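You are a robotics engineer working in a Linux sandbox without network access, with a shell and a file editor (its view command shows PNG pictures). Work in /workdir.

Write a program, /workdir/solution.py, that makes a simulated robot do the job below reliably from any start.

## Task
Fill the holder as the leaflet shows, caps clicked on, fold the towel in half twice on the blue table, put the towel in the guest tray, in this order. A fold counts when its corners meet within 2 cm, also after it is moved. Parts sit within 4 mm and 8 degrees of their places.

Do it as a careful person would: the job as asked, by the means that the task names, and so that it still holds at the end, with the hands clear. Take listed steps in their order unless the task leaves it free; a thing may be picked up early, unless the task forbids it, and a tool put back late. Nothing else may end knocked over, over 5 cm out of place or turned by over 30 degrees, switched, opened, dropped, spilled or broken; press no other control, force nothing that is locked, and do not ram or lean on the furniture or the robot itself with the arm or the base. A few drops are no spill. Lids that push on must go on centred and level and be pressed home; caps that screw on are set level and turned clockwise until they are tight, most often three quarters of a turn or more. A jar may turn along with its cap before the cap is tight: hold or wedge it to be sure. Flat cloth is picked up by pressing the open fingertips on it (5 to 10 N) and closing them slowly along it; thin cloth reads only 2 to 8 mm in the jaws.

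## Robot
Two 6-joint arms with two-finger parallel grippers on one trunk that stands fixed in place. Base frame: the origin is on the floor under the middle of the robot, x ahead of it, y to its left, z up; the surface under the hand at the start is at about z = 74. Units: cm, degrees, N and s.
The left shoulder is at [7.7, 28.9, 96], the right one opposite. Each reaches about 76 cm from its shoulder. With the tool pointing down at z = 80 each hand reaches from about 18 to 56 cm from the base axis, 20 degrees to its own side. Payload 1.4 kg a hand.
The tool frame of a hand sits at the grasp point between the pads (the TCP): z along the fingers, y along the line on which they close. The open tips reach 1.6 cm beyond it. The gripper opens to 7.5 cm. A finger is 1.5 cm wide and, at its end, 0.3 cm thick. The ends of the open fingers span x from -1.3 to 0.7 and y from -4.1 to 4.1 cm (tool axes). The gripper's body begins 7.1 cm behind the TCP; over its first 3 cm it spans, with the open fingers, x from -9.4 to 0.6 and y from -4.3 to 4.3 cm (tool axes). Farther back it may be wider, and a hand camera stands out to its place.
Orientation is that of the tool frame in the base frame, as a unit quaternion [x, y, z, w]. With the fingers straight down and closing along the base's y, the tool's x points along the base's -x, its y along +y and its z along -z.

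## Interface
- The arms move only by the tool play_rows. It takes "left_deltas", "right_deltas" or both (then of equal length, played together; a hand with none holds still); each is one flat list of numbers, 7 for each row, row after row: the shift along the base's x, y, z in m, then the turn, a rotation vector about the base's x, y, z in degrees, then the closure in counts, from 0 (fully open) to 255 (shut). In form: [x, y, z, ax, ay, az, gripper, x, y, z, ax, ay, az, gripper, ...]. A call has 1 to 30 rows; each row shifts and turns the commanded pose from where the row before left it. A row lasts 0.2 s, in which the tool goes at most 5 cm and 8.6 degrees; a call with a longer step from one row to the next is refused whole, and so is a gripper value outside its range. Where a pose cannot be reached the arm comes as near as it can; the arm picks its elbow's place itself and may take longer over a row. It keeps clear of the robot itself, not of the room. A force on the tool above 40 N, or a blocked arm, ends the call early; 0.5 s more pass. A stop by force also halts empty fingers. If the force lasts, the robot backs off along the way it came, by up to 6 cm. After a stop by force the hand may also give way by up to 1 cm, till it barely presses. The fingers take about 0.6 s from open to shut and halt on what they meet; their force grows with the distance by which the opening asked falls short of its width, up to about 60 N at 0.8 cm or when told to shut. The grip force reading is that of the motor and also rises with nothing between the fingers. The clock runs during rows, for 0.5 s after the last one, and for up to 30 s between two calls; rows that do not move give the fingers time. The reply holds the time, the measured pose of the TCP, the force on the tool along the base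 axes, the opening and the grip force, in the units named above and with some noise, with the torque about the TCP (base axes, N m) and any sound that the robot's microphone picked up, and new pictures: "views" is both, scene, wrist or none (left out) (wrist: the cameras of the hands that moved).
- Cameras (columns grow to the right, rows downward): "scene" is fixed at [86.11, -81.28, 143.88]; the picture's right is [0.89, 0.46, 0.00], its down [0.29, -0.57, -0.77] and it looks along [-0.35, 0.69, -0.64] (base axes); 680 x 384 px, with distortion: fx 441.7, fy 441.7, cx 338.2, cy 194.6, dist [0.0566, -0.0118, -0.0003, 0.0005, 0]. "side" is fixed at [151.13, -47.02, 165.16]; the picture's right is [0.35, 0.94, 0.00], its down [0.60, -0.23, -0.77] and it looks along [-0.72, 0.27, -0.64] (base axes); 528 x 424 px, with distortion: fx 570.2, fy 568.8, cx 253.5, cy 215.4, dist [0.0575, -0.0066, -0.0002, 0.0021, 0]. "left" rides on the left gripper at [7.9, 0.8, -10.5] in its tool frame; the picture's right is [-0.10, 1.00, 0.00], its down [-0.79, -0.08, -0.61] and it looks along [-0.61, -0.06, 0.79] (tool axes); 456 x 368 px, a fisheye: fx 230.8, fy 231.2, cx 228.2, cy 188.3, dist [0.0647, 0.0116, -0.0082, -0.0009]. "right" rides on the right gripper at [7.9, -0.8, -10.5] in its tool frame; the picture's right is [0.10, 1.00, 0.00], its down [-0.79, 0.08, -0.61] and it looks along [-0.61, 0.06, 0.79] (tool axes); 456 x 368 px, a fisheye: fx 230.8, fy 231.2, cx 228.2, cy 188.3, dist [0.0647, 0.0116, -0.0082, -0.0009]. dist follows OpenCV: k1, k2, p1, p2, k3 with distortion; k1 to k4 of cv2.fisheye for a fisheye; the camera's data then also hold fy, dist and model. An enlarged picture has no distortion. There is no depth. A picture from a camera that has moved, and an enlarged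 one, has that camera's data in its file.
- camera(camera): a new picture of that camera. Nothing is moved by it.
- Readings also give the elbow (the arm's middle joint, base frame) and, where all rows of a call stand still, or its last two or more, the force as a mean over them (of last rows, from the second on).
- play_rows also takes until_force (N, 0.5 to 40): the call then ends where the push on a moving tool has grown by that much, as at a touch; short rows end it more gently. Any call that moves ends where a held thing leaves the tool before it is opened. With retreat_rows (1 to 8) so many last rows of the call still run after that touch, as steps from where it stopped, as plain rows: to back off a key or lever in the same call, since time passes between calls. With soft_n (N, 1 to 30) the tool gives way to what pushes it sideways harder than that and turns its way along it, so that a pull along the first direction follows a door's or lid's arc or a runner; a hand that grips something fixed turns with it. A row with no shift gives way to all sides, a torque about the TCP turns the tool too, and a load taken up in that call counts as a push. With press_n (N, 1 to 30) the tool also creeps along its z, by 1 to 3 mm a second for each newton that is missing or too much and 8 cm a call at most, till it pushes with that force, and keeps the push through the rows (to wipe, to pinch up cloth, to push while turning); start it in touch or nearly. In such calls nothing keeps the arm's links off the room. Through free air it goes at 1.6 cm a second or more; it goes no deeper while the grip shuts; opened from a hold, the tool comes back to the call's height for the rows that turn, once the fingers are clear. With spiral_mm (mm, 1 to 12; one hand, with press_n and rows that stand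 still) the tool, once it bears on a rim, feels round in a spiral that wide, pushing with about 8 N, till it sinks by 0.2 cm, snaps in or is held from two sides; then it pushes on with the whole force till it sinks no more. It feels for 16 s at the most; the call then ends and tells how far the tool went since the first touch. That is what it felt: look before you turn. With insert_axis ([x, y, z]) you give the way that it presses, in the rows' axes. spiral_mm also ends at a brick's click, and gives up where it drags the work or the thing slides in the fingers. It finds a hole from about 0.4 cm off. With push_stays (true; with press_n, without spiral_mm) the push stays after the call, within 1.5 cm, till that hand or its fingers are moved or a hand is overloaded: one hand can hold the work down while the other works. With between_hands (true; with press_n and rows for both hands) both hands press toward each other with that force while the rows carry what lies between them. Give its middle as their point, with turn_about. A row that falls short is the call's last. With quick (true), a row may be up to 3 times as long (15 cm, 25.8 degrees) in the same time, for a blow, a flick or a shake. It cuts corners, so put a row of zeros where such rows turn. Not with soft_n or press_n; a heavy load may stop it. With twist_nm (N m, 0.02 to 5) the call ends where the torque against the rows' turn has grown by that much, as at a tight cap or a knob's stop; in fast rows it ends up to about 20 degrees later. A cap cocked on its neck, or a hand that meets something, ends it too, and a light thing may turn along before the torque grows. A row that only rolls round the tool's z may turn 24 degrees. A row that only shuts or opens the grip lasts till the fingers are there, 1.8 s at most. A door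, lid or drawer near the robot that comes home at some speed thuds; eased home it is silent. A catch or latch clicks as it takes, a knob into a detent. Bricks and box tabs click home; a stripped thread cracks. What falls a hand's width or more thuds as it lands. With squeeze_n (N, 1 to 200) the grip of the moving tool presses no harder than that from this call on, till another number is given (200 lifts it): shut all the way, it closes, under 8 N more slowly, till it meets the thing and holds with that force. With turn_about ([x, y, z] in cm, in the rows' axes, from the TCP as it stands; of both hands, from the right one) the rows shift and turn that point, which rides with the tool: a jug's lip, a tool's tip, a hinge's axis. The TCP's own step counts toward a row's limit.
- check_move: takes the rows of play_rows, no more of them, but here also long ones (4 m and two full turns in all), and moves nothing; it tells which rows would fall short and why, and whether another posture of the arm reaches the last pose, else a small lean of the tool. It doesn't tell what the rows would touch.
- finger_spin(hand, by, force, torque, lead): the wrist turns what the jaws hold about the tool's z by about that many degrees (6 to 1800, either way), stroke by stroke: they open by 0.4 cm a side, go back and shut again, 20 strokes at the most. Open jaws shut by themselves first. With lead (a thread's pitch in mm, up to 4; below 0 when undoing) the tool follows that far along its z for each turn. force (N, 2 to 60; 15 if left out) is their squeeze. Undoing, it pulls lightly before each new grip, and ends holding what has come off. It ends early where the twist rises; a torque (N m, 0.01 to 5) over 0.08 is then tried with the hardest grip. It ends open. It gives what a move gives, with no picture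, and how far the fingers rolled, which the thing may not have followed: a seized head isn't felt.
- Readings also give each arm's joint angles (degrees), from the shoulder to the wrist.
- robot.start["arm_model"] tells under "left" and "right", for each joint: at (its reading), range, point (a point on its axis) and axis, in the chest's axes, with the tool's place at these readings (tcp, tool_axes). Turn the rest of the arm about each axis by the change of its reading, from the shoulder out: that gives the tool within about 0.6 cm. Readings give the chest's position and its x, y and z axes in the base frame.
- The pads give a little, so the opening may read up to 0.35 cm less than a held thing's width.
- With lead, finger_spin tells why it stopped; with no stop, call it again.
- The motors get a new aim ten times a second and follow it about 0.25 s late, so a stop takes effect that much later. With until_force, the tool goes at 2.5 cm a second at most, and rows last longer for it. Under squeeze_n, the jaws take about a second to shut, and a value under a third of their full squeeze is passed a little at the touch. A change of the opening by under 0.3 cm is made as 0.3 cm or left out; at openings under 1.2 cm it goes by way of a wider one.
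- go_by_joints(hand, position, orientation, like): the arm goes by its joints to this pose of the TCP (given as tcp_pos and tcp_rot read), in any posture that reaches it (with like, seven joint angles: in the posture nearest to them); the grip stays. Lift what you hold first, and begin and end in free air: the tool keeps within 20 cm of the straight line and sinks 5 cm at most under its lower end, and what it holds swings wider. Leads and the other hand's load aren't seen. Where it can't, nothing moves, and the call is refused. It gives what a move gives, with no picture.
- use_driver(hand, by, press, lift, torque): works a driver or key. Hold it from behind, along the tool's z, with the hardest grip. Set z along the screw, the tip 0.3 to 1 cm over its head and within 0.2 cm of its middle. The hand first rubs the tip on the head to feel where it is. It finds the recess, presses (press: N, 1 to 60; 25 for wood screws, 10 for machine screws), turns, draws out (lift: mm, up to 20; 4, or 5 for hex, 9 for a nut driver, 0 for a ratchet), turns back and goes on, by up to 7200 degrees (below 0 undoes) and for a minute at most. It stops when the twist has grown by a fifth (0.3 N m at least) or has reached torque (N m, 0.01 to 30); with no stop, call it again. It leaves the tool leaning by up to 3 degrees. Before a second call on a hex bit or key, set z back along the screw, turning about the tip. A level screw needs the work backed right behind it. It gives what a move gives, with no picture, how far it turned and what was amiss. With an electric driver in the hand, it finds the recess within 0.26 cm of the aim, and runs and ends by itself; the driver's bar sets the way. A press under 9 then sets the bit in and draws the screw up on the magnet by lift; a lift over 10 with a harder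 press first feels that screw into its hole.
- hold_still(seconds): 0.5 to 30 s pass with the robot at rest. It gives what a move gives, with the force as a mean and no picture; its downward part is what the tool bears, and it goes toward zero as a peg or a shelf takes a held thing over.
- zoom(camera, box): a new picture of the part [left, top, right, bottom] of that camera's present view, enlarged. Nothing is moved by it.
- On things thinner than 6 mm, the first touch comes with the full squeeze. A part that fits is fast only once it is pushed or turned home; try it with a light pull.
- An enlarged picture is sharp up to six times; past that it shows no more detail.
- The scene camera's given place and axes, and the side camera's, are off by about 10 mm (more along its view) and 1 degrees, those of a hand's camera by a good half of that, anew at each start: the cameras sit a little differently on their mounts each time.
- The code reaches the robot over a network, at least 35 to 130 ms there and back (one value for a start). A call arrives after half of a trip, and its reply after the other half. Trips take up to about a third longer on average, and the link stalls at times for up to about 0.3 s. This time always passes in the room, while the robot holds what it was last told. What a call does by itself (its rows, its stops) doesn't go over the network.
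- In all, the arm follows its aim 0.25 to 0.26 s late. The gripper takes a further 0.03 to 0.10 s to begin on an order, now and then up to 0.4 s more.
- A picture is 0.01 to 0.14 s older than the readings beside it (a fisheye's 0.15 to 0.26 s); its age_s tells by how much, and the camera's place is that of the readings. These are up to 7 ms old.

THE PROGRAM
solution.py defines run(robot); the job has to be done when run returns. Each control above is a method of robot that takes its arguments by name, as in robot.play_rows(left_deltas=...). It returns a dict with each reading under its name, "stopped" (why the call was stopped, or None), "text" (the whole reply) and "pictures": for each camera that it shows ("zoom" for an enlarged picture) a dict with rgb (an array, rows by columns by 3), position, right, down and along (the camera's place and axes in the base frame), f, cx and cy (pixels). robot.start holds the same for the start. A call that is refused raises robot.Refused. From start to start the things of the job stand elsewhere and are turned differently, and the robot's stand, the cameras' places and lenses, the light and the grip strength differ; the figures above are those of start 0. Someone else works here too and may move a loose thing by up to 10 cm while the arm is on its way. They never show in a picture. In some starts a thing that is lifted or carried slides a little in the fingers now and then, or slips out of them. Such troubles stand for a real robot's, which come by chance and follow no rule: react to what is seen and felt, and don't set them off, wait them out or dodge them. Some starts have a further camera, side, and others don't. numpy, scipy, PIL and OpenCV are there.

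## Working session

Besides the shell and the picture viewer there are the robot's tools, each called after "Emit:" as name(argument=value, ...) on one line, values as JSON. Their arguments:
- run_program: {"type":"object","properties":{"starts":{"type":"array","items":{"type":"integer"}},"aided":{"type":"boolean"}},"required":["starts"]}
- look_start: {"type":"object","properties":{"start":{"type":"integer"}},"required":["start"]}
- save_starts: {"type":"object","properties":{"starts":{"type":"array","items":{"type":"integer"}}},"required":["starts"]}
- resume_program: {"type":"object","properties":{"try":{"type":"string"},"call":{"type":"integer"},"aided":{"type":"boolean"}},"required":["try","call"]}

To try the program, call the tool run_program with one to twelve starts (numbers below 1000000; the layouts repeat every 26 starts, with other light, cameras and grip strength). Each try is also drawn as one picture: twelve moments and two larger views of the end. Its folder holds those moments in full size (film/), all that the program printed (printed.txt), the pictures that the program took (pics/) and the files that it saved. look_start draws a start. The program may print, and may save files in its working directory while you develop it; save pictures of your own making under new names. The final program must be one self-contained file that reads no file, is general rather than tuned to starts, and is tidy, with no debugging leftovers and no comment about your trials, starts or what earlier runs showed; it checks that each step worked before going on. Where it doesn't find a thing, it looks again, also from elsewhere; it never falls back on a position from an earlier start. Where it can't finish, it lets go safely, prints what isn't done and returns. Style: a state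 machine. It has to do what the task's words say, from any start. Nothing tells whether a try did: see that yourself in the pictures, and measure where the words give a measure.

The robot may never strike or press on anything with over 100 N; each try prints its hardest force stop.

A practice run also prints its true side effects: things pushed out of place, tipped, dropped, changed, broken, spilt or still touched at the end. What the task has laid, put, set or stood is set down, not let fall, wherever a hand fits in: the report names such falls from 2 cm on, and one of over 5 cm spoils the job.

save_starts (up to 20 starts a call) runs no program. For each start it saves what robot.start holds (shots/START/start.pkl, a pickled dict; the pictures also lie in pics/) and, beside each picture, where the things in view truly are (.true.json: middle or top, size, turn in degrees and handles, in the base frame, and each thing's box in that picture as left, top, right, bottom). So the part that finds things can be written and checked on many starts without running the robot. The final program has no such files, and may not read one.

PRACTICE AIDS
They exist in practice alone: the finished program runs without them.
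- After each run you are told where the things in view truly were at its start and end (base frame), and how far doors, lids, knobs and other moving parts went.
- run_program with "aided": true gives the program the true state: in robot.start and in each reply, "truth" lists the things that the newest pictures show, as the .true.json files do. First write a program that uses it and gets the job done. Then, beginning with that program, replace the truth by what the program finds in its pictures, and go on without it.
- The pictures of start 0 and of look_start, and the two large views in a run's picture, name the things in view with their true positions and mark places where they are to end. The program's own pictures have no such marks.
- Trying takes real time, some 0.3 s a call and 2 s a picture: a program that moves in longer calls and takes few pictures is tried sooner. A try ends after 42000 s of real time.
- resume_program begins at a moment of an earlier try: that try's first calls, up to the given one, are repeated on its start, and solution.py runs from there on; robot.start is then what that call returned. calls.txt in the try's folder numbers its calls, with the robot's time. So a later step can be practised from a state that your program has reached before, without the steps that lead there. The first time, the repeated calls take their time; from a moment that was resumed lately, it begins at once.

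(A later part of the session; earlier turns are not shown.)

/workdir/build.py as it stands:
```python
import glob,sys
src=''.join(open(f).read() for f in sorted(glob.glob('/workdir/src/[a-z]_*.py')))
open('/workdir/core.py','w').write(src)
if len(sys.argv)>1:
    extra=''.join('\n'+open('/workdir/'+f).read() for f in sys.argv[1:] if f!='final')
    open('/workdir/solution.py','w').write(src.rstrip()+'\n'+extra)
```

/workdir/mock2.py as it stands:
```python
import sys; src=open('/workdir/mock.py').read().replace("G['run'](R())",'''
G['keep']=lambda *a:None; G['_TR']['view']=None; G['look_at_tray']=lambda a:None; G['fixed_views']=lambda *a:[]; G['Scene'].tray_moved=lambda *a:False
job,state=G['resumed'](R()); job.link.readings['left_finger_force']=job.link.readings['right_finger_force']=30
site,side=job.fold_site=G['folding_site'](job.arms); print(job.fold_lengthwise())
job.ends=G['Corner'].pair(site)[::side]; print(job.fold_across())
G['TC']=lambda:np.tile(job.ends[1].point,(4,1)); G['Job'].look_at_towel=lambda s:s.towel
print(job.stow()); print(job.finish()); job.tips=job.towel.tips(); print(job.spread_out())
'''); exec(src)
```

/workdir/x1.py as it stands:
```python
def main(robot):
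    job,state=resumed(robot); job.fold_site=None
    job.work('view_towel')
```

View /workdir/runs/078_start180/film.png

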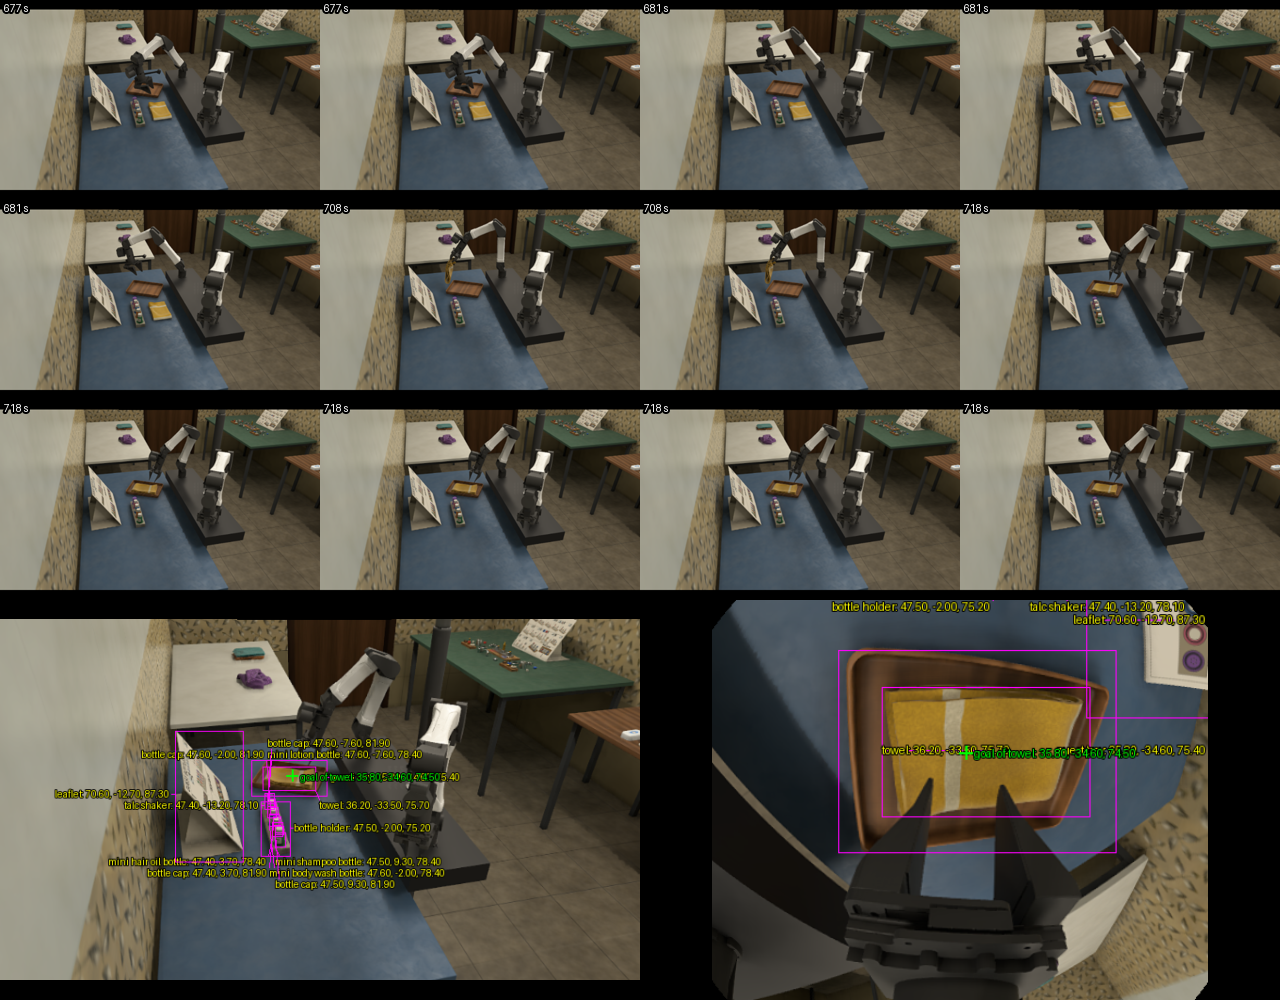

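```bash
cd /workdir && ls && wc -l src/*.py && df -h . | tail -1 && cp -r src src_078
```

```text
FILM
__pycache__
base.py
build.py
cal1.py
cal2.py
cal_obs.pkl
colstat.py
core.py
cs.py
cy.py
dev.py
e1.py
ed.py
f1.py
f2.py
ft.py
ft2.py
go1
hdr.py
lay.py
lg
lk.py
log.txt
lw
map.py
mj.py
mjall
mk.py
mock.py
mock2.py
mont.py
ms.py
mv.py
old.txt
old_g_towel.py
p1.py
p10.py
p11.py
p12.py
p13.py
p2.py
p3.py
p4.py
p5.py
p6.py
p7.py
p8.py
p9.py
pf.py
pics
q1.py
q10.py
q11.py
q12.py
q13.py
q14.py
q15.py
q16.py
q17.py
q18.py
q19.py
q2.py
q20.py
q21.py
q22.py
q23.py
q24.py
q25.py
q3.py
q4.py
q5.py
q6.py
q7.py
q8.py
q9.py
r1.py
r2.py
r3.py
r3all
r4.py
resume.txt
rp.py
runs
s1.py
s10.py
s11.py
s12.py
s13.py
s14.py
s15.py
s16.py
s17.py
s18.py
s19.py
s2.py
s20.py
s21.py
s22.py
s23.py
s24.py
s3.py
s4.py
s5.py
s6.py
s7.py
s8.py
s9.py
see.py
sh1
shots
solution.py
src
src_016
src_058
src_061
src_062
src_063
st.py
start0
surveys.txt
t1.py
t2.py
tb.py
tb2.py
tb3.py
tl
tr.py
tw.py
v
variants.txt
vw.py
wh.py
x1.py
x2.py
x3.py
x4.py
x_fold1.py
x_transfer.py
xh.py
xv.py
   198 src/a_geometry.py
   421 src/b_vision.py
   172 src/c_calibration.py
   466 src/d_scene.py
   317 src/e_arm.py
   332 src/f_holder.py
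   196 src/g_towel.py
   360 src/h_strokes.py
   293 src/i_folding.py
   317 src/j_job.py
  3072 total
/dev/vda        252G   27G   55G  33% /
```

```bash
cd /workdir && cat src/j_job.py
```

```text
# ---------------------------------------------------------------------------------------------
# The state machine
# ---------------------------------------------------------------------------------------------

MOST_UNFOLDINGS = 50
MOST_TRIES = 4


class Job:
    def __init__(self, robot):
        self.link = Link(robot)
        self.scene, self.arms = unknown_scene(self.link)
        self.way = self.missing = None
        self.troubles = self.searches = self.picks = self.folds = self.refolds = self.tries = 0
        self.towel = self.tips = self.top = self.ends = self.open_side = self.laid_at = None
        self.spread_site = self.fold_site = self.lane = None
        self.unfoldings, self.let_go_at = [], []
        self.surveyed = self.shifted = False
        self.chance = np.random.default_rng(0)

    def survey(self):
        """Maps the table with all cameras and calibrates the arms on it."""
        scene, arms = self.scene, self.arms = unknown_scene(self.link)
        views = []
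        for camera in self.link.fixed_cameras:
            views.append(scene.view(camera, self.link.picture(camera)))
            scene.observe(views[-1])
        views += [arm.look() for arm in arms]
        for ahead in grid([45], [0, 25, -25], [TABLE_Z]):
            views += look_with_either(arms, ahead, 0.3) if scene.holder_mark is None else []
        if scene.holder_mark is None:
            raise Trouble('the holder is not to be seen')
        scene.find_fixtures(views)
        for arm in arms[::-1]:
            arm.other.park()
            holder = place(scene.holder)
            things = np.mean([scene.foot(thing) for thing in scene.things if thing.support > 0.45] or [holder], 0)
            targets = [things, holder] if arm.hand == 'left' else [holder, carry(scene.holder, [20, -12, 0])]
            views += filter(None, (look_at(arm, target) for target in (targets + [(things + holder) / 2]) * 2))
        scene.find_fixtures(views)
        if scene.table is None or scene.tray is None or len(scene.last_known) > 2:
            raise Trouble('the pictures give no clear map of the table')
        self.surveyed = True
        return 'choose'

    def target(self, kind):
        """Where a thing of this kind goes next, and the bottle that a cap would go on."""
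        if kind != CAP:
            return self.scene.hole(kind), None
        bottle = next(bottle for bottle in map(self.scene.seated, BOTTLES[3::-1]) if not bottle.capped)
        return self.scene.foot(bottle) + CAP_SEAT * UP, bottle

    def choose(self):
        """Bottles first, then caps; the far end of the holder before the near one."""
        scene = self.scene
        wanted = [kind for kind in BOTTLES[::-1] if not scene.seated(kind)]
        if not wanted and all(scene.seated(kind).capped for kind in BOTTLES[:4]):
            return 'inspect'
        self.missing = next((kind for kind in wanted or [CAP] if not scene.loose(kind)), None)
        if self.missing is not None:
            return 'search'
        ways = [plan_carry(self.arms, thing, *self.target(kind)) for kind in wanted or [CAP] for thing in scene.loose(kind)]
        ways = [way for way in ways if way]
        if not ways:
            raise Trouble('there is no way to grip the things that are left')
        self.way = min(ways, key=lambda way: way.cost - 6 * way.thing.kind + 5 * way.thing.failures)
        return 'pick' if self.picks < 60 else 'give_up'

    def search(self):
        self.searches += 1
        target = self.scene.place_to_search(self.missing)
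        if (target is None or self.searches > 10) and self.missing == CAP and not self.shifted:
            return 'shift_towel'
        if target is None or self.searches > 50:
            return 'give_up'
        look_with_either(self.arms, target, 0.3)
        return 'choose'

    def pick(self):
        self.picks += 1
        self.way.thing.failures += 1
        pick_up(self.way)
        return 'put'

    def put(self):
        if not self.way.final:
            set_down(self.way)
        elif self.way.thing.kind == CAP:
            press_cap(self.way, self.target(CAP)[1])
        else:
            seat_bottle(self.way)
        return 'choose'

    def recover(self):
        """After trouble: find out what the hands still hold, get clear of the work and look."""
        self.lay_towel_down()
        self.unfoldings.append('setback')
        for arm in self.arms:
            if arm.load and arm.gap < width_of(arm.load.kind) - 0.9:
                self.scene.lose(arm.load, load_foot(arm))
                arm.load = None
            if arm.load and self.way.snapped:
                self.target(CAP)[1].capped = True
                let_go(arm)
            arm.rise()
            if arm.load:
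                return 'replan'
        return 'survey' if not self.surveyed else 'choose' if self.scene.sought else 'view_towel'

    def lay_towel_down(self):
        """A towel that is left hanging might slide off the table, so one hand lays it out as after a shake."""
        holding = [arm for arm in self.arms if holds_cloth(arm)]
        hangs = self.lane is not None and any(nip_of(arm)[2] > TABLE_Z + 14 for arm in holding)
        course = plan_rescue(holding, self.lane) if hangs else None
        if course:
            course.arm.other.grip(4.2, 3)
            course.arm.other.park()
            sweep({course.arm: course.poses()})
            release([course.arm])
            self.laid_at, self.tries = self.lane.mean(0), MOST_TRIES
        elif holding:
            put_down(holding)

    def replan(self):
        """The hand still holds its load: it tries once more, then sets the thing down to grip it anew."""
        way, arm = self.way, self.way.arm
        check_load(arm)
        target, bottle = self.target(arm.load.kind)
        held = {(arm, way.slant): (0, way.pick)}
        again = cheapest_carry(way.thing, held, target, grasp_options([arm], arm.load.kind, target, 1.0, [bottle]), True)
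        if again is None or way.setbacks:
            again = relay([arm], way.thing, held) or relay([arm], way.thing, held, None, 90) or again
        if again is None:
            raise Trouble(f'there is no place for the {NAMES[arm.load.kind]}')
        self.way, again.setbacks = again, way.setbacks + 1
        return 'put'

    def look_at_towel(self):
        scene = self.scene
        around = self.towel.middle if self.towel else scene.heap.mean(0) if len(scene.heap) else spot_towel(self.arms)
        around, self.laid_at = at_height(around, TABLE_Z) if self.laid_at is None else self.laid_at, None
        self.towel = survey_towel(self.arms, around, 2 ** self.folds)
        return self.towel

    def best_tips(self):
        """The towel's tips, those first that are most like corners; chance keeps a vain try from repeating."""
        return sorted(self.tips, key=lambda tip: self.chance.normal(0, 0.1) + 0.5 * self.just_held(tip)
                      - tip.likeness - norm(tip.point - self.towel.middle) / 25)

    def just_held(self, tip):
        return any(norm((tip.point - nip)[:2]) < 8 for nip in self.let_go_at)

    @property
    def stuck(self):
        """Whether the last two tries have both ended in a setback."""
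        return self.unfoldings[-3:].count('setback') > 1

    def shift_towel(self):
        """A cap that is nowhere to be seen may lie under the towel."""
        scene, towel = self.scene, self.look_at_towel()
        self.tips = towel.tips()
        lanes = carry(sites(scene, 28, 16)[0], [(8, 9, 0), (8, -9, 0)])
        lanes = lanes[np.argsort(abs(norm(lanes.mean(1) - towel.middle) - 30) + abs(scene.inset(lanes) - 19).max(1))[:3]]
        course = plan_shake(self.arms, self.best_tips(), lanes)
        if course is None:
            raise Trouble('no tip of the towel is within reach')
        shake_out(course, towel)
        self.shifted, self.laid_at = True, lanes[0].mean(0)
        scene.find_heap(self.look_at_towel().views + fixed_views(self.link, scene))
        scene.search_anew(CAP, towel.middle)
        return 'choose'

    def inspect(self):
        """Looks whether the holder is filled as it should be; from then on only the towel and the tray matter."""
        scene = self.scene
        views = [view for kind in (ORANGE, PINK) for view in look_with_either(self.arms, scene.hole(kind) + 4 * UP, 0.5)]
        for bottle in map(scene.seated, BOTTLES):
            if scene.absent(views, bottle):
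                scene.lose(bottle, scene.foot(bottle))
                return 'choose'
        scene.things, scene.sought = [thing for thing in scene.things if thing.seated], ()
        self.troubles, self.unfoldings = 0, []
        look_at_tray(self.arms)
        return 'view_towel'

    def view_towel(self):
        """Judges from the towel's outline how far the folding has got. An untidy towel is opened and folded again."""
        towel = self.look_at_towel()
        if self.scene.tray_moved(towel.views) or self.fold_site is None:
            self.spread_site, self.fold_site = spreading_site(self.arms), folding_site(self.arms)
            self.lane = shaking_lane(self.scene, *self.spread_site)
        self.tips, self.top = towel.tips(), None
        if self.folds:
            near_side, depth, length, least_depth = towel.box(self.open_side)
            self.ends = Corner.pair(near_side, length)[::self.fold_site[1]]
            in_tray = self.scene.within_tray(towel.points).min() > -2
            leeway = 1.5 + in_tray + 0.3 * self.refolds
            neat = least_depth > SHORT / 2 - 0.8 * leeway and depth < SHORT / 2 + 0.4 * self.folds + leeway and self.tries < MOST_TRIES
            if neat and self.folds == 2 and abs(length - LONG / 2 - 0.5) < leeway:
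                return 'finish' if in_tray else 'stow'
            if neat and abs(length - LONG - 1) < leeway:
                self.folds = 1
                return 'fold_across'
            self.refolds += 1
            self.top = LAYER * np.clip(round(LONG * SHORT / towel.area), 2, 4) + TRAY_FLOOR * in_tray
        self.folds = self.tries = 0
        if len(self.unfoldings) >= MOST_UNFOLDINGS:
            return 'give_up'
        return 'shake_out' if self.top else 'fold_lengthwise'

    def shake_out(self):
        """A towel that is folded, or that has stayed doubled through an earlier shake, is taken by its top layer."""
        top = self.top or 2 * LAYER * (self.unfoldings.count('shake') % 2)
        tips = self.best_tips()
        course = plan_shake(self.arms, tips, [self.lane], top) or plan_shake(self.arms, tips, halves(self.lane), top)
        if course is None and self.unfoldings[-3:] == ['setback'] * 3:
            return 'give_up'
        if course is None:
            raise Trouble('no tip of the towel is within reach')
        self.unfoldings.append('shake')
        self.let_go_at = [place(course.poses()[0])]
        shake_out(course, self.towel)
        self.laid_at, self.let_go_at = self.lane.mean(0), []
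        return 'view_towel'

    def spread_out(self):
        """Lifts the towel by two tips that lie far apart; those that hung lowest the last time are the surest."""
        site, depth = self.spread_site
        least = 0.1 if self.unfoldings[-1:] == ['shake'] else 0.65
        pairs = [pair for pair in combinations(self.tips, 2) if norm(pair[0].point - pair[1].point) > SHORT + 3
                 and self.towel.promise(*pair) > (2 if all(map(self.just_held, pair)) else least)]
        uphill = site[:3, 0] * 0.03 * (self.unfoldings[-1:] != ['shake'])
        pairs.sort(key=lambda pair: (pair[0].point + pair[1].point) @ uphill - self.towel.promise(*pair) + self.chance.normal(0, 0.05))
        plans = (plan_spread(self.arms, pair, site) for pair in pairs)
        courses = next(filter(None, plans), None) if 'shake' in self.unfoldings[-5:] and not self.stuck else None
        if courses is None:
            return 'shake_out'
        self.unfoldings.append('spread')
        self.let_go_at = [place(course.poses()[0]) for course in courses]
        spread_out(courses, self.towel, site, depth)
        self.let_go_at = [nip_of(arm) for arm in self.arms]
        self.laid_at = carry(site, [depth / 2, 0, 0])
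        return 'view_towel'

    def fold_lengthwise(self):
        site, flap_side = self.fold_site
        worth_trying = self.towel.area > 0.45 * LONG * SHORT and self.unfoldings[-3:] != ['fold'] * 3 and not self.stuck
        least = 0.85 - 0.01 * len(self.unfoldings)
        plan = plan_fold(self.arms, self.towel, self.best_tips(), site, least) if worth_trying else None
        if plan is None:
            return 'spread_out'
        self.unfoldings.append('fold')
        edge = fold_lengthwise(*plan, site, flap_side, least + 0.1)
        if edge is None:
            lay_out(plan[0], *self.spread_site)
            self.let_go_at = [nip_of(arm) for arm in self.arms]
            self.laid_at = carry(self.spread_site[0], [SHORT / 2, 0, 0])
        else:
            self.folds, self.open_side, self.laid_at = 1, azimuth(edge[:3, 0]), carry(edge, [SHORT / 4, 0, 0])
        return 'view_towel'

    def fold_across(self):
        self.tries += 1
        fold_across(self.arms, *self.ends)
        self.tries = 0
        self.folds, self.laid_at = 2, carry(self.ends[1].pose, [SHORT / 4, -self.ends[1].side * LONG / 4, 0])
        return 'view_towel'

    def stow(self):
        corner = self.ends[1]
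        self.tries += 1
        look_at_tray(self.arms)
        arm, stance = take_stack(self.arms, corner)
        self.open_side = lay_stack(arm, corner.side, stance)
        self.tries, self.laid_at = 0, place(self.scene.tray) + 0.8 * UP
        return 'view_towel'

    def finish(self):
        self.withdraw()
        print('Done: the holder is filled and the folded towel lies in the tray.')

    def give_up(self):
        self.withdraw()
        for kind in BOTTLES:
            bottle = self.scene.seated(kind)
            if bottle is None:
                print(f'Not done: the {NAMES[kind]} is not in the holder.')
            if kind != PURPLE and not (bottle and bottle.capped):
                print(f'Not done: the {NAMES[kind]} has no cap on.')
        print(f'Not done: the towel does not lie folded in the tray; {self.folds} of its 2 folds are made.')

    def withdraw(self):
        """Sets down what the hands still hold and takes them away from the work."""
        for arm in self.arms:
            try:
                if arm.load or holds_cloth(arm):
                    put_down([arm])
                arm.park()
            except Trouble as trouble:
                print(f'The {arm.hand} arm stays where it is: {trouble}.')

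    STATES = ('survey', 'choose', 'search', 'pick', 'put', 'recover', 'replan', 'shift_towel', 'inspect', 'view_towel',
              'shake_out', 'spread_out', 'fold_lengthwise', 'fold_across', 'stow', 'finish', 'give_up')

    def work(self, state):
        """Runs the states, each of which names the next one."""
        while state in self.STATES:
            try:
                state = getattr(self, state)()
            except Trouble as trouble:
                print(f'Setback in {state}: {trouble}.')
                self.troubles += 1
                state = 'recover' if self.troubles < (10 if self.scene.sought else 25) else 'give_up'


def run(robot):
    Job(robot).work('survey')
```

```bash
cd /workdir && cat x3.py && cat dev.py && python build.py dev.py x1.py && timeout 500 python mock2.py 058_start107 396 | tail -20
```

```text
_finish=Job.finish
def _fin(self):
    tell('FINISH real %.0f refolds %d unfoldings %d'%(_tm.time()-_T0,self.refolds,len(self.unfoldings)))
    if _tm.time()-_T0>_CAP-600: return _finish(self)
    self.tries=4; self.refolds=-1; self.unfoldings=[]; self.troubles=0; self.laid_at=place(self.scene.tray)+0.8*UP
    return 'view_towel'
Job.finish=_fin
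_CAP=3000
# ---- development instrumentation only ----
import pickle as _pk, time as _tm, sys as _sys, os as _os, traceback as _tb, types as _ty, glob as _gl
np.set_printoptions(precision=2,suppress=True,linewidth=200,legacy='1.25')
_LOG=open('log.txt','w'); _T0=_tm.time(); _TR={'all':[],'n0':0}; _CALLS=[]
def L(*a):
    print(*a,file=_LOG); _LOG.flush()
def ncall(): return _TR['n0']+len(_CALLS)
_call=Link.call
def _logged(self,control,**k):
    r=_call(self,control,**k); _CALLS.append((control,k,{a:({c:{x:y for x,y in d.items() if x!='rgb'} for c,d in b.items()} if a=='pictures' else b) for a,b in r.items()}))
    if r.get('truth'): _TR['all']=r['truth']
    n=ncall(); fn=[f.name for f in _tb.extract_stack()[-9:-1] if f.name not in('play','run','_logged','_logged2','<module>','g','<genexpr>','<listcomp>','work','w_')][-3:]
    if control=='play_rows':
        o={a:b for a,b in k.items() if 'deltas' not in a}; hs=[h for h in HANDS if h+'_deltas' in k]
        extra=[l[:90] for l in r['text'].split('\n') if any(w in l for w in('heard','short'))]
        L(n,'t%.0f'%r['time_s'],'>'.join(fn),len(k[hs[0]+'_deltas'])//7,o or '',*['%s %s F%s gap %s/%s'%(h[0],np.array(r[h+'_tcp_pos']),np.array(r[h+'_wrist_force']),r[h+'_finger_gap'],r[h+'_finger_force']) for h in hs],(r['stopped'] or '')[:75],*extra)
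    else: L(n,control,*k.values(),'>'.join(fn))
    for c,p in (r.get('pictures') or {}).items():
        if p.get('rgb') is not None:
            _os.makedirs('my',exist_ok=True); cv2.imwrite('my/%03d_%s.png'%(n,c),p['rgb'][...,::-1])
    return r
Link.call=_logged
def truth(name): return [t for t in _TR['all'] if name in t['name']]
def near(p,d=3.5): return [(t['name'][-12:],t['centre'],t['tilt']) for t in _TR['all'] if 'centre' in t and norm(np.array(t['centre'])-p)<d and 'tilt' in t]
def after(owner,name,note):
    f=getattr(owner,name) if owner else globals()[name]
    def w_(*a,**k):
        r=f(*a,**k); L('     ',name,*note(r,*a)); return r
    if owner: setattr(owner,name,w_)
    else: globals()[name]=w_
after(Arm,'approach',lambda r,arm,goal,*a:(difference(goal,arm.pose),))
after(None,'check_load',lambda q,arm:(place(arm.grasp),'foot',place(arm.pose@arm.grasp),near(place(arm.pose))))
def _snap(job,state):
    _sys.modules[__name__]=m=_ty.ModuleType(__name__); m.__dict__.update(globals())
    rb,job.link.robot=job.link.robot,None; pics=job.link.readings.pop('pictures',None)
    _os.makedirs('snap',exist_ok=True)
    for h,l in job.scene.calibration.lights.items():
        if len(l)>=12: l[:]=[None]*12
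    try: _pk.dump((job,state,ncall()),open('snap/%03d.pkl'%ncall(),'wb'))
    except Exception as e: L('snap failed',repr(e))
    job.link.robot=rb
    if pics is not None: job.link.readings['pictures']=pics
class _Un(_pk.Unpickler):
    def find_class(self,m,n): return globals()[n] if n in globals() and 'numpy' not in m and m!='builtins' else super().find_class(m,n)
def resumed(robot):
    robot.start.setdefault('pictures',{})
    p=[l for l in open('/workdir/resume.txt').read().split() if l.split('/')[0].split('_')[1]==_os.getcwd().split('/')[-1].split('_')[1]][-1]
    p,_,at=p.partition(':'); job,state,n=_Un(open('/workdir/runs/'+p,'rb')).load(); _TR['n0']=int(at or n)
    job.link.robot=robot; job.link.readings.update(robot.start); _TR['all']=robot.start.get('truth') or []
    fresh=Job(robot); job.troubles=0; job.surveyed=True; job.link.fixed_cameras=[c for c in('side','scene') if c in job.scene.blues]
    for old,new in ((job,fresh),(job.scene,fresh.scene),(job.link,fresh.link),*zip(job.arms,fresh.arms)):
        for k,v in vars(new).items(): old.__dict__.setdefault(k,v)
    for a in job.arms if at else (): a.command,a.closure,a.lag,a.drift=a.read_pose,255*(1-min(a.gap,7.5)/7.5),np.zeros(6),np.eye(4)
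    return job,state
def _note(job,name,r):
    w=getattr(job,'way',None)
    if name.startswith('choose') and r=='pick': L('   way',NAMES[w.thing.kind],w.arm.hand,'slant',w.slant,w.pick,w.put,'cost %.1f'%w.cost,'final',w.final,'at',job.scene.foot(w.thing),'to',w.target)
    if name in('survey','search'): L('   things',[(t.kind,job.scene.foot(t)[:2].round(1).tolist(),round(t.support,1)) for t in job.scene.things])
def _wrap(name):
    f=getattr(Job,name)
    def g(self):
        if _tm.time()-_T0>_CAP and name in('spread_out','search'): raise RuntimeError('time cap')
        L('==',name,'call',ncall(),'real %.0f'%(_tm.time()-_T0)); _snap(self,name)
        try: r=f(self)
        except Trouble as e: L('   TROUBLE',e); raise
        _note(self,name,r); return r
    setattr(Job,name,g)
for _n in getattr(Job,'STATES',('survey','choose_bottle','choose_cap','pick','put')): _wrap(_n)
def main(robot):
    job,state=resumed(robot) if robot.start.get('time_s',1)>0 else (Job(robot),'survey')
    job.work(state)
def run(robot):
    _pk.dump(dict(robot.start),open('start.pkl','wb'))
    try: main(robot)
    except Exception: L(_tb.format_exc()); print(_tb.format_exc().splitlines()[-1])
    finally: _pk.dump(_CALLS,open('calls.pkl','wb'))
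for _k,_v in dict(votes=0,checks=0).items(): setattr(Thing,_k,_v)
# towel logging
def TC(): return np.array(_TR.get('towel',{'own_corners':np.zeros((4,3))})['own_corners'])
_logged0=Link.call
def _logged2(self,control,**k):
    r=_logged0(self,control,**k)
    if truth('towel'): _TR['towel']=truth('towel')[0]
    return r
Link.call=_logged2
def tell(tag):
    c=TC(); D=lambda i,j:round(norm((c[i]-c[j])[:2]),1); L('  ##',tag,c.tolist(),'open',_TR.get('towel',{}).get('lies_open'),'d03,12',D(0,3),D(1,2),'01,23',D(0,1),D(2,3),'02,13',D(0,2),D(1,3))
def which(p):
    d=norm((TC()-p)[:,:2]); return 'c%d:%.1f'%(d.argmin(),d.min())
def local(corner,d=5): 
    c=carry(inverse(corner.pose),TC())*(1,corner.side,1); return {i:x.round(1).tolist() for i,x in enumerate(c) if norm(x[:2])<d}
def draw_towel(job):
    f=job.towel; c=f.middle; k=.16; ax=np.arange(-28,28,k); P=grid(ax+c[0],ax+c[1],[f.cells[0,0,2]]).reshape(len(ax),len(ax),3)[::-1,::-1]
    W=np.array([(v.label_at(P)<DARK)*norm(P-v.eye)**-12*1e20+1e-9 for v in f.views]); I=np.array([v.sample(v.image,v.project(P)) for v in f.views])
    im=((I*W[...,None]).sum(0)/W.sum(0)[...,None]).astype(np.uint8).copy(); px=lambda p:(int((28-p[1]+c[1])/k),int((28-p[0]+c[0])/k))
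    for p in f.cells[f.mask&~ndimage.binary_erosion(f.mask)][::2]: cv2.circle(im,px(p),0,(0,255,0))
    for j,p in enumerate(TC()): cv2.circle(im,px(p),3,(255,0,0),-1); cv2.putText(im,str(j),px(p+[.6,-.6,0]),0,.5,(255,0,0),1)
    for t in job.tips if not job.folds else (): cv2.line(im,px(t.corner.point),px(carry(t.corner.pose,[0,-4*t.corner.side,0])),(0,255,255),2) if t.flat else cv2.line(im,px(t.point),px(t.point+4*t.likeness*level(t.outward)),(255,255,255),2)
    cv2.putText(im,'%s:%d %s'%(_os.getcwd().split('start')[-1],ncall(),job.unfoldings[-1:]),(3,340),0,.55,(255,255,0),2); cv2.imwrite('t%03d.png'%ncall(),im[...,::-1])
_note0=_note
def _note(job,name,r):
    _note0(job,name,r)
    if name=='view_towel':
        f=job.towel; tell('view area %.0f views %d -> %s'%(f.area,len(f.views),r)); draw_towel(job)
        if job.open_side is not None and (job.folds or job.refolds>_TR.get('rf',0)): _TR['rf']=job.refolds; L('  ## box',np.round(f.box(job.open_side)[1:],1),'tray',round(job.scene.within_tray(f.points).min(),1))
        if not job.folds: L('  ## tips',[(which(t.point),round(t.corner.score,2),round(float(t.fill),2),round(t.striped,1)) for t in job.tips])
after(None,'stretch',lambda r,arms:('##',round(r,1),'z',TC()[:,2]))
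def keep(name,c,v): _sys.modules[__name__].__dict__.update(globals()); _pk.dump((name,c,v,TC()),open('snap/look%03d.pkl'%ncall(),'wb'))
_look=Arm.look
def _look2(self): _TR['view']=v=_look(self); return v
Arm.look=_look2
after(None,'sight_corner',lambda r,arm,c,n,*a:('##',arm.hand,'score %.2f'%r.score,'moved',difference(c.pose,r.pose)[[0,1,5]].round(1),local(r),keep('sight%d'%n,r,_TR['view']) or ''))
_take_hold=take_hold
def take_hold(*P):
    n=ncall(); _take_hold(*P)
    for p in P:
        arm,h=p.arm,p.corner.hem(p.facing)
        L('      nip_hem ## op',p.grip.opening,arm.hand,'calls',ncall()-n,'gap',arm.gap,arm.reading('finger_force'),'stray',p.stray[:2].round(1),'nip',(carry(inverse(h.pose),nip_of(arm))*(1,h.side,1)).round(1),'tilt',round(np.degrees(np.arcsin(arm.pose[:3,2]@h.pose[:3,0]))),'side',h.side,local(h,8))
after(None,'release',lambda r,arms,*a:(tell('released') or '',))
_fitted=Corner.fitted
def _fit2(self,views,layers=1,reach=2.5,swing=12):
    r=_fitted(self,views,layers,reach,swing)
    if 'fold_lengthwise' in [f.name for f in _tb.extract_stack()[-3:]]: L('      lower ## score %.2f'%r.score,'moved',difference(self.pose,r.pose)[[0,1,5]].round(1),local(r))
    return r
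Corner.fitted=_fit2
_sweep=sweep
def stage(): return next((f.name for f in _tb.extract_stack()[::-1] if f.name in('fold_lengthwise','fold_across','stow','cycle')),None)
def film(arm,c,half):
    for cam in [x for x in ('side','scene') if x in arm.scene.blues and _os.path.exists('/workdir/FILM')][:1]:
        v=_TR[cam]=_TR.get(cam) or View(arm.link.call('camera',camera=cam)['pictures'][cam])
        px=v.project(c); s=half*v.scale(c); box=np.clip(np.r_[px-s,px+s],0,np.r_[v.size,v.size])
        if min(box[2:]-box[:2])>20: cv2.imwrite('o%04d_%s_%s.png'%(ncall(),stage()[-4:],cam[:2]),arm.link.call('zoom',camera=cam,box=[int(b) for b in box])['pictures']['zoom']['rgb'][...,::-1])
def sweep(paths,speed=3.0,held=True):
    arm=next(iter(paths)); st=stage()
    if st and nip_of(arm)[2]<TABLE_Z+3 and held: film(arm,nip_of(arm),11)
    _sweep(paths,speed,held)
    if st:
        c=np.mean([nip_of(a) for a in paths],0); h=c[2]-TABLE_Z; film(arm,c-h/2*UP,26 if len(paths)>1 else 11+h/3)
def _slim(v): return {k:(x.astype(np.uint8) if k=='image' else x) for k,x in vars(v).items()}
View.__getstate__=_slim
# fold diagnostics
_release=release
def release(arms,opening=3.0,ways_out=None):
    fr=_sys._getframe(1); name,V=fr.f_code.co_name,fr.f_locals
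    refs={'fold_lengthwise':lambda:V['seen'],'fold_across':lambda:[V['end']]}.get(name,lambda:[])()
    for arm,c in zip(arms,refs): L('      laid ##',arm.hand,'nip',(carry(inverse(c.pose),nip_of(arm))*(1,c.side,1)).round(1),'lean',round(np.degrees(np.arcsin(-c.side*arm.pose[:3,2]@c.pose[:3,1]))),local(c))
    _release(arms,opening,ways_out)
    for arm,c in zip(arms,refs):
        v=arm.look(); L('      after ##',local(c)); keep(name,c,v)
_START=int(_os.getcwd().split('start')[-1]) if 'start' in _os.getcwd() else 0
_CAP=2700
view_towel
view_towel
view_towel
Done: the holder is filled and the folded towel lies in the tray.
None
view_towel
```

```bash
cd /workdir && cat src/i_folding.py
```

```text
# ---------------------------------------------------------------------------------------------
# Handling the towel
# ---------------------------------------------------------------------------------------------

# How far the upper corners are set back from the lower ones, along and outward, at the end that stays and at the flap.
SETBACKS = np.array([(-0.1, -0.35), (0.6, -1.1)])
FLIP_LEAN = 10
RETRY_LEANS = (0, 4, -4, 8)


def nip_of(arm):
    return place(arm.pose @ shift(NIP))


def holds_cloth(arm):
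    return arm.load is None and arm.closure > 250 and arm.gap > 0.03 and arm.reading('finger_force') > 1.5


def check_hold(arms):
    if not all(map(holds_cloth, arms)):
        raise Trouble('the towel has slipped from the fingers')


def sweep(paths, speed=3.0, held=True):
    """Leads the fingertips of one hand or both through their poses, in step."""
    ways = {arm: np.concatenate([[arm.command], arm.linkage.tool(arm.aim_for(np.array(poses)))]) @ shift(NIP)
            for arm, poses in paths.items()}
    steps = np.array([difference(way[:-1], way[1:]) for way in ways.values()])
    time = np.r_[0, np.cumsum(np.maximum(norm(steps[..., :3]) / speed, norm(steps[..., 3:]) / 7).max(0) + 1e-6)]
    moments = np.interp(eased(int(np.ceil(1.32 * time[-1]))) * time[-1], time, np.arange(len(time)))
    legs = np.minimum(moments.astype(int), len(time) - 2)
    rows = {arm: arm.rows(np.concatenate([between(way[leg], way[leg + 1], [moment - leg]) for leg, moment in zip(legs, moments)])
                          @ shift(-NIP)) for arm, way in ways.items()}
    reply = next(iter(paths)).link.play(rows)
    if reply['stopped']:
        raise Trouble(f'the hands stopped: {reply["stopped"]}')
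    if held:
        check_hold(paths)


def note_lag(arms):
    """The lag that friction has left will be much the same after a further move in the same direction."""
    for arm in arms:
        arm.lag = (arm.linkage.solve(arm.command)[0] - arm.reach(arm.pose)[0]).clip(-2 * PLAY, 2 * PLAY)


def sight_corner(arm, corner, layers, reach=2.5):
    seen = corner.fitted([arm.look()], layers, reach)
    if seen.score < FLAT - 0.15:
        raise Trouble('a corner of the towel does not lie as it did')
    return seen


class Pinch:
    """A hand that takes the hem beside a corner. It looks from the first pose and pinches in the stance of the second."""

    def __init__(self, arm, grip, corner, poses, facing=0):
        self.arm, self.grip, self.corner, self.facing, self.outlook = arm, grip, corner, facing, poses[0]
        self.stance = inverse(corner.hem(facing).frames(grip.start)[1]) @ poses[1]
        self.planned_heading, self.poses, self.stray = corner.heading, None, None

    def aim(self):
        self.corner = sight_corner(self.arm, self.corner, self.grip.layers)

    def hover(self):
        """Brings the open fingertips just over the hem. After a miss the hand leans a little otherwise."""
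        arm, grip = self.arm, self.grip
        arm.rise()
        arm.travel(self.outlook, grip.opening)
        self.aim()
        rows = grip.outer_finger + (0, 0, 0, RETRY_LEANS[arm.misses % 4], 0)
        hems = [Corner(shift(self.corner.point) @ turn(2, heading), self.corner.side).hem(self.facing)
                for heading in (self.corner.heading, self.planned_heading)]
        ways = [np.c_[rows[:, :3], np.minimum(rows[:, 3], grip.lean + more)] for more in (15, 7, 0)]
        choices = [hem.frames(way) @ shift(np.outer(grip.gaps / 2, [0, -hem.side, 0])) @ turn(1, tilt) @ self.stance
                   for tilt in (0, -7, 7) for hem in hems for way in ways]
        self.poses = max(choices, key=lambda poses: min(0.5, *arm.reach(np.r_[poses, raised(poses[:1], 4)])[1]))
        arm.line(raised(self.poses[0], 4))
        arm.approach(raised(self.poses[0], 1.8))

    def pressing(self):
        """The rows that set the fingertips down and press, and those that close them slowly."""
        arm, grip = self.arm, self.grip
        touch = arm.bearing(self.poses[0], NIP, 0)
        poses = np.array([arm.bearing(pose, NIP, grip.press) for pose in self.poses])
        down = np.r_[between(arm.command, touch, [0, 0.4, 0.75, 1]), between(touch, poses[0], [0, 0.5, 1])]
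        return arm.rows(down), arm.rows(np.r_[poses, poses[[-1, -1]]], np.r_[grip.gaps[1:], 0, 0])

    def note_stray(self):
        """How far along the hem and outward the fingertips have come down beside their aim."""
        hem = self.corner.hem(self.facing)
        along, outward, _ = (nip_of(self.arm) - carry(self.poses[0], NIP)) @ hem.pose[:3, :3]
        self.stray = np.array([along, hem.side * outward, 0, 0, 0])


class TipPinch(Pinch):
    """A hand that takes the tip at which a course begins; after a miss it tries farther in, or for the top layer lower down."""

    def __init__(self, course, footprint):
        super().__init__(course.arm, course.grip, course.hem, course.poses()[[2, 0]])
        self.footprint = footprint

    def aim(self):
        if self.poses is None:
            if not self.footprint.still_there(self.arm.look()):
                raise Trouble('the towel has been moved')
        elif self.grip is TOP_GRIP:
            self.corner = Corner(raised(self.corner.pose, -0.6), self.corner.side)
        else:
            self.corner = self.corner.moved(0, -0.7)


def take_hold(*pinches):
    link = pinches[0].arm.link
    for _ in range(3):
        for pinch in sorted(pinches, key=lambda pinch: pinch.arm.parked):
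            pinch.hover()
        arms = [pinch.arm for pinch in pinches]
        down, closing = zip(*(pinch.pressing() for pinch in pinches))
        if link.play(dict(zip(arms, down)), squeeze_n=200)['stopped']:
            raise Trouble('the fingers have met something on their way down')
        for pinch in pinches:
            pinch.note_stray()
        if link.play(dict(zip(arms, closing)))['stopped']:
            link.play({arm: [[0, 0, 0, 0, 0, 0, 255]] for arm in arms})
        for arm in arms:
            arm.misses = 0 if holds_cloth(arm) else arm.misses + 1
        pinches = [pinch for pinch in pinches if pinch.arm.misses]
        if not pinches:
            return
        for pinch in pinches:
            pinch.arm.grip(1.5)
    raise Trouble('the fingers have missed the towel')


def release(arms, opening=3.0, ways_out=None):
    """Opens slowly, so that the hem unbends, draws the fingers out from under it and goes up."""
    for _ in range(3):
        rows = {arm: np.c_[np.zeros((6, 6)), np.linspace(arm.closure, closure_for(opening), 7)[1:]] for arm in arms}
        if not arms[0].link.play(rows)['stopped']:
            break
    if ways_out:
        sweep(dict(zip(arms, ways_out)), 1.0, held=False)
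    for arm in arms:
        arm.rise(1.5)


def stretch(arms):
    """Draws the hands apart till the towel is taut between them, and eases off. Gives their distance."""
    left, right = arms
    way = unit((nip_of(left) - nip_of(right)) * (1, 1, 0))

    def widen(by):
        left.link.play({arm: [np.r_[way * by / 400 * arm.linkage.side, 0, 0, 0, 255]] * 2 for arm in arms})
        check_hold(arms)
        return norm(nip_of(left) - nip_of(right))

    spans = [0, widen(1.5)]
    while spans[-1] - spans[-2] > 0.8 and spans[-1] < DIAGONAL - 3:
        spans.append(widen(1.5))
    return spans[-1] - 0.3


def spread_out(courses, footprint, site, depth):
    take_hold(*(TipPinch(course, footprint) for course in courses))
    sweep({course.arm: course.poses()[1:] for course in courses})
    lay_out(courses, site, depth)


def lay_out(holds, site, depth):
    """Draws the towel taut as it hangs at the end of these courses, and lays it out away from the robot."""
    arms = [hold.arm for hold in holds]
    courses = plan_laying(holds, site, depth, stretch(arms))
    sweep({course.arm: course.poses()[:1] for course in courses})
    sweep({course.arm: course.poses()[1:] for course in courses}, 2.5)
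    release(arms)


def shake_out(course, footprint):
    """Lets the towel hang from one hand, which untangles it, and lays it down at full length."""
    arm, poses = course.arm, course.poses()
    arm.other.park()
    take_hold(TipPinch(course, footprint))
    sweep({arm: poses[1:7]}, 4)
    sweep({arm: poses[7:]})
    release([arm])


def fold_lengthwise(courses, corners, site, flap_side, least):
    """Hangs the towel from the ends of a long edge, lays half of it down and sets these corners on the lower ones.

    The upper half will run on the inside of the second fold, so it is set back a little from the flap's end.
    Gives the middle of the strip's open side; if the lower edge does not come to lie flat, the towel is left hanging.
    """
    arms = [course.arm for course in courses]
    pinches = [Pinch(course.arm, HEM_GRIP, corner, course.poses(), course.facing) for course, corner in zip(courses, corners)]
    take_hold(*pinches)
    sweep({course.arm: course.poses()[2:len(PEEL) + 1] for course in courses})
    lower = Corner.pair(site, LONG + 0.6)

    def follow(rows, speed, setbacks=SETBACKS):
        ends = [corner.moved(*setback) for corner, setback in zip(lower, setbacks[::-flap_side])]
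        sweep({course.arm: hem_course(course.arm, course.facing, (end, rows + pinch.stray)).poses(course.costs.argmin())
               for course, pinch, end in zip(courses, pinches, ends)}, speed)

    follow(FIRST_FOLD[:-4], 2, 0 * SETBACKS)
    for look in range(4):
        seen = [corner.fitted([arm.look()], 1, 4 if look else 6, 20) for arm, corner in zip(arms, lower)]
        length = norm(seen[0].point - seen[1].point)
        hung_short = not look and carry(inverse(site), place(edge_between(*seen)))[0] > 3
        if min(corner.score for corner in seen) < least or abs(length - LONG) > 1.5 or hung_short:
            follow(FIRST_FOLD[[-7, -9, 0]], 2)
            return None
        expected, lower = lower, Corner.pair(edge_between(*seen), length)
        if look and max(norm(corner.point - before.point) for corner, before in zip(lower, expected)) < 1:
            break
        follow(FIRST_FOLD[[-4]], 1.5, 0 * SETBACKS)
    follow(FIRST_FOLD[-3:-1], 1.5)
    note_lag(arms)
    follow(FIRST_FOLD[-1:], 1)
    release(arms)
    return edge_between(*lower)


def fold_across(arms, flap, end):
    """Flips one end of the strip onto the other; half way, the hand looks where that one lies by now."""
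    course = cheapest(Course.along(arm, STRIP_GRIP.opening, (flap, SECOND_FOLD)) for arm in arms)
    arm, pinch = course.arm, Pinch(course.arm, STRIP_GRIP, flap, course.poses())
    arm.other.park()
    take_hold(pinch)

    def arc_to(corner):
        arc, landing = SECOND_FOLD[2:], Corner(corner.pose, flap.side).moved(-0.3, LONG)
        from_flap, to_end = pinch.corner.frames(arc), landing.frames(arc + pinch.stray * (1, -1, 0, 0, 0))
        shares = np.linspace(0, 1.1, len(arc)).clip(0, 1)
        frames = np.concatenate([between(a, b, [share]) for a, b, share in zip(from_flap, to_end, shares)])
        way = Course(arm, frames @ turn(0, flap.side * FLIP_LEAN * shares), arc[:, 4], 3, leans=flap.side * LEANS[2:])
        return way.poses(course.costs.argmin())

    sweep({arm: arc_to(end)[:7]}, 2.5)
    end = sight_corner(arm, end, 2, 4)
    poses = arc_to(end)
    sweep({arm: poses[7:-2]}, 2)
    note_lag([arm])
    sweep({arm: poses[-2:-1]}, 1.5)
    release([arm], 3.0, [poses[-1:]])


def take_stack(arms, corner):
    """Lifts the folded towel by the end with its corners. Gives the arm and its stance."""
    courses = [Course.along(arm, STACK_GRIP.opening, (corner, LIFT_STACK)) for arm in arms]
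    costs = np.array([course.costs + Berth(course.arm, corner.side).costs for course in courses])
    index, stance = np.unravel_index(costs.argmin(), costs.shape)
    if np.isinf(costs.min()):
        raise Trouble('no arm reaches from the towel to the tray')
    arm, poses = arms[index], courses[index].poses(stance)
    arm.other.park()
    take_hold(Pinch(arm, STACK_GRIP, corner, poses))
    sweep({arm: poses[2:]})
    return arm, stance


def lay_stack(arm, side, stance):
    """Swings the hanging stack over the tray and lays it in. Gives the heading of its short edges."""
    scene = arm.scene
    for _ in range(3):
        poses = Berth(arm, side).poses(stance)
        sweep({arm: swing_to(arm, poses[0])})
        if not scene.tray_moved([arm.look()] + fixed_views(arm.link, scene)):
            break
    sweep({arm: poses[1:]}, 2)
    release([arm], 4.0)
    return azimuth(poses[-1][:3, 1]) - 90


def put_down(arms):
    """Brings whatever the hands still hold well over the table, lowers it as far as there is room, and lets go of it."""
    paths = {}
    for arm in arms:
        height = max(0, (load_foot(arm)[2] if arm.load else nip_of(arm)[2] - 3) - TABLE_Z)
        inward = np.clip(17 - arm.scene.inset(nip_of(arm)), 0, 2 * height) * arm.scene.table[:3, 1]
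        paths[arm] = [arm.pose]
        for step in (inward * (arm.load is None), -height * UP):
            way = shift(np.linspace(0, step, 24)) @ paths[arm][-1]
            paths[arm].append(way[np.argmin(np.r_[np.isfinite(effort(arm, way[1:], 3.5)), False])])
    sweep(paths, held=False)
    for arm in arms:
        arm.load = None
    release(arms, 4.2)
```

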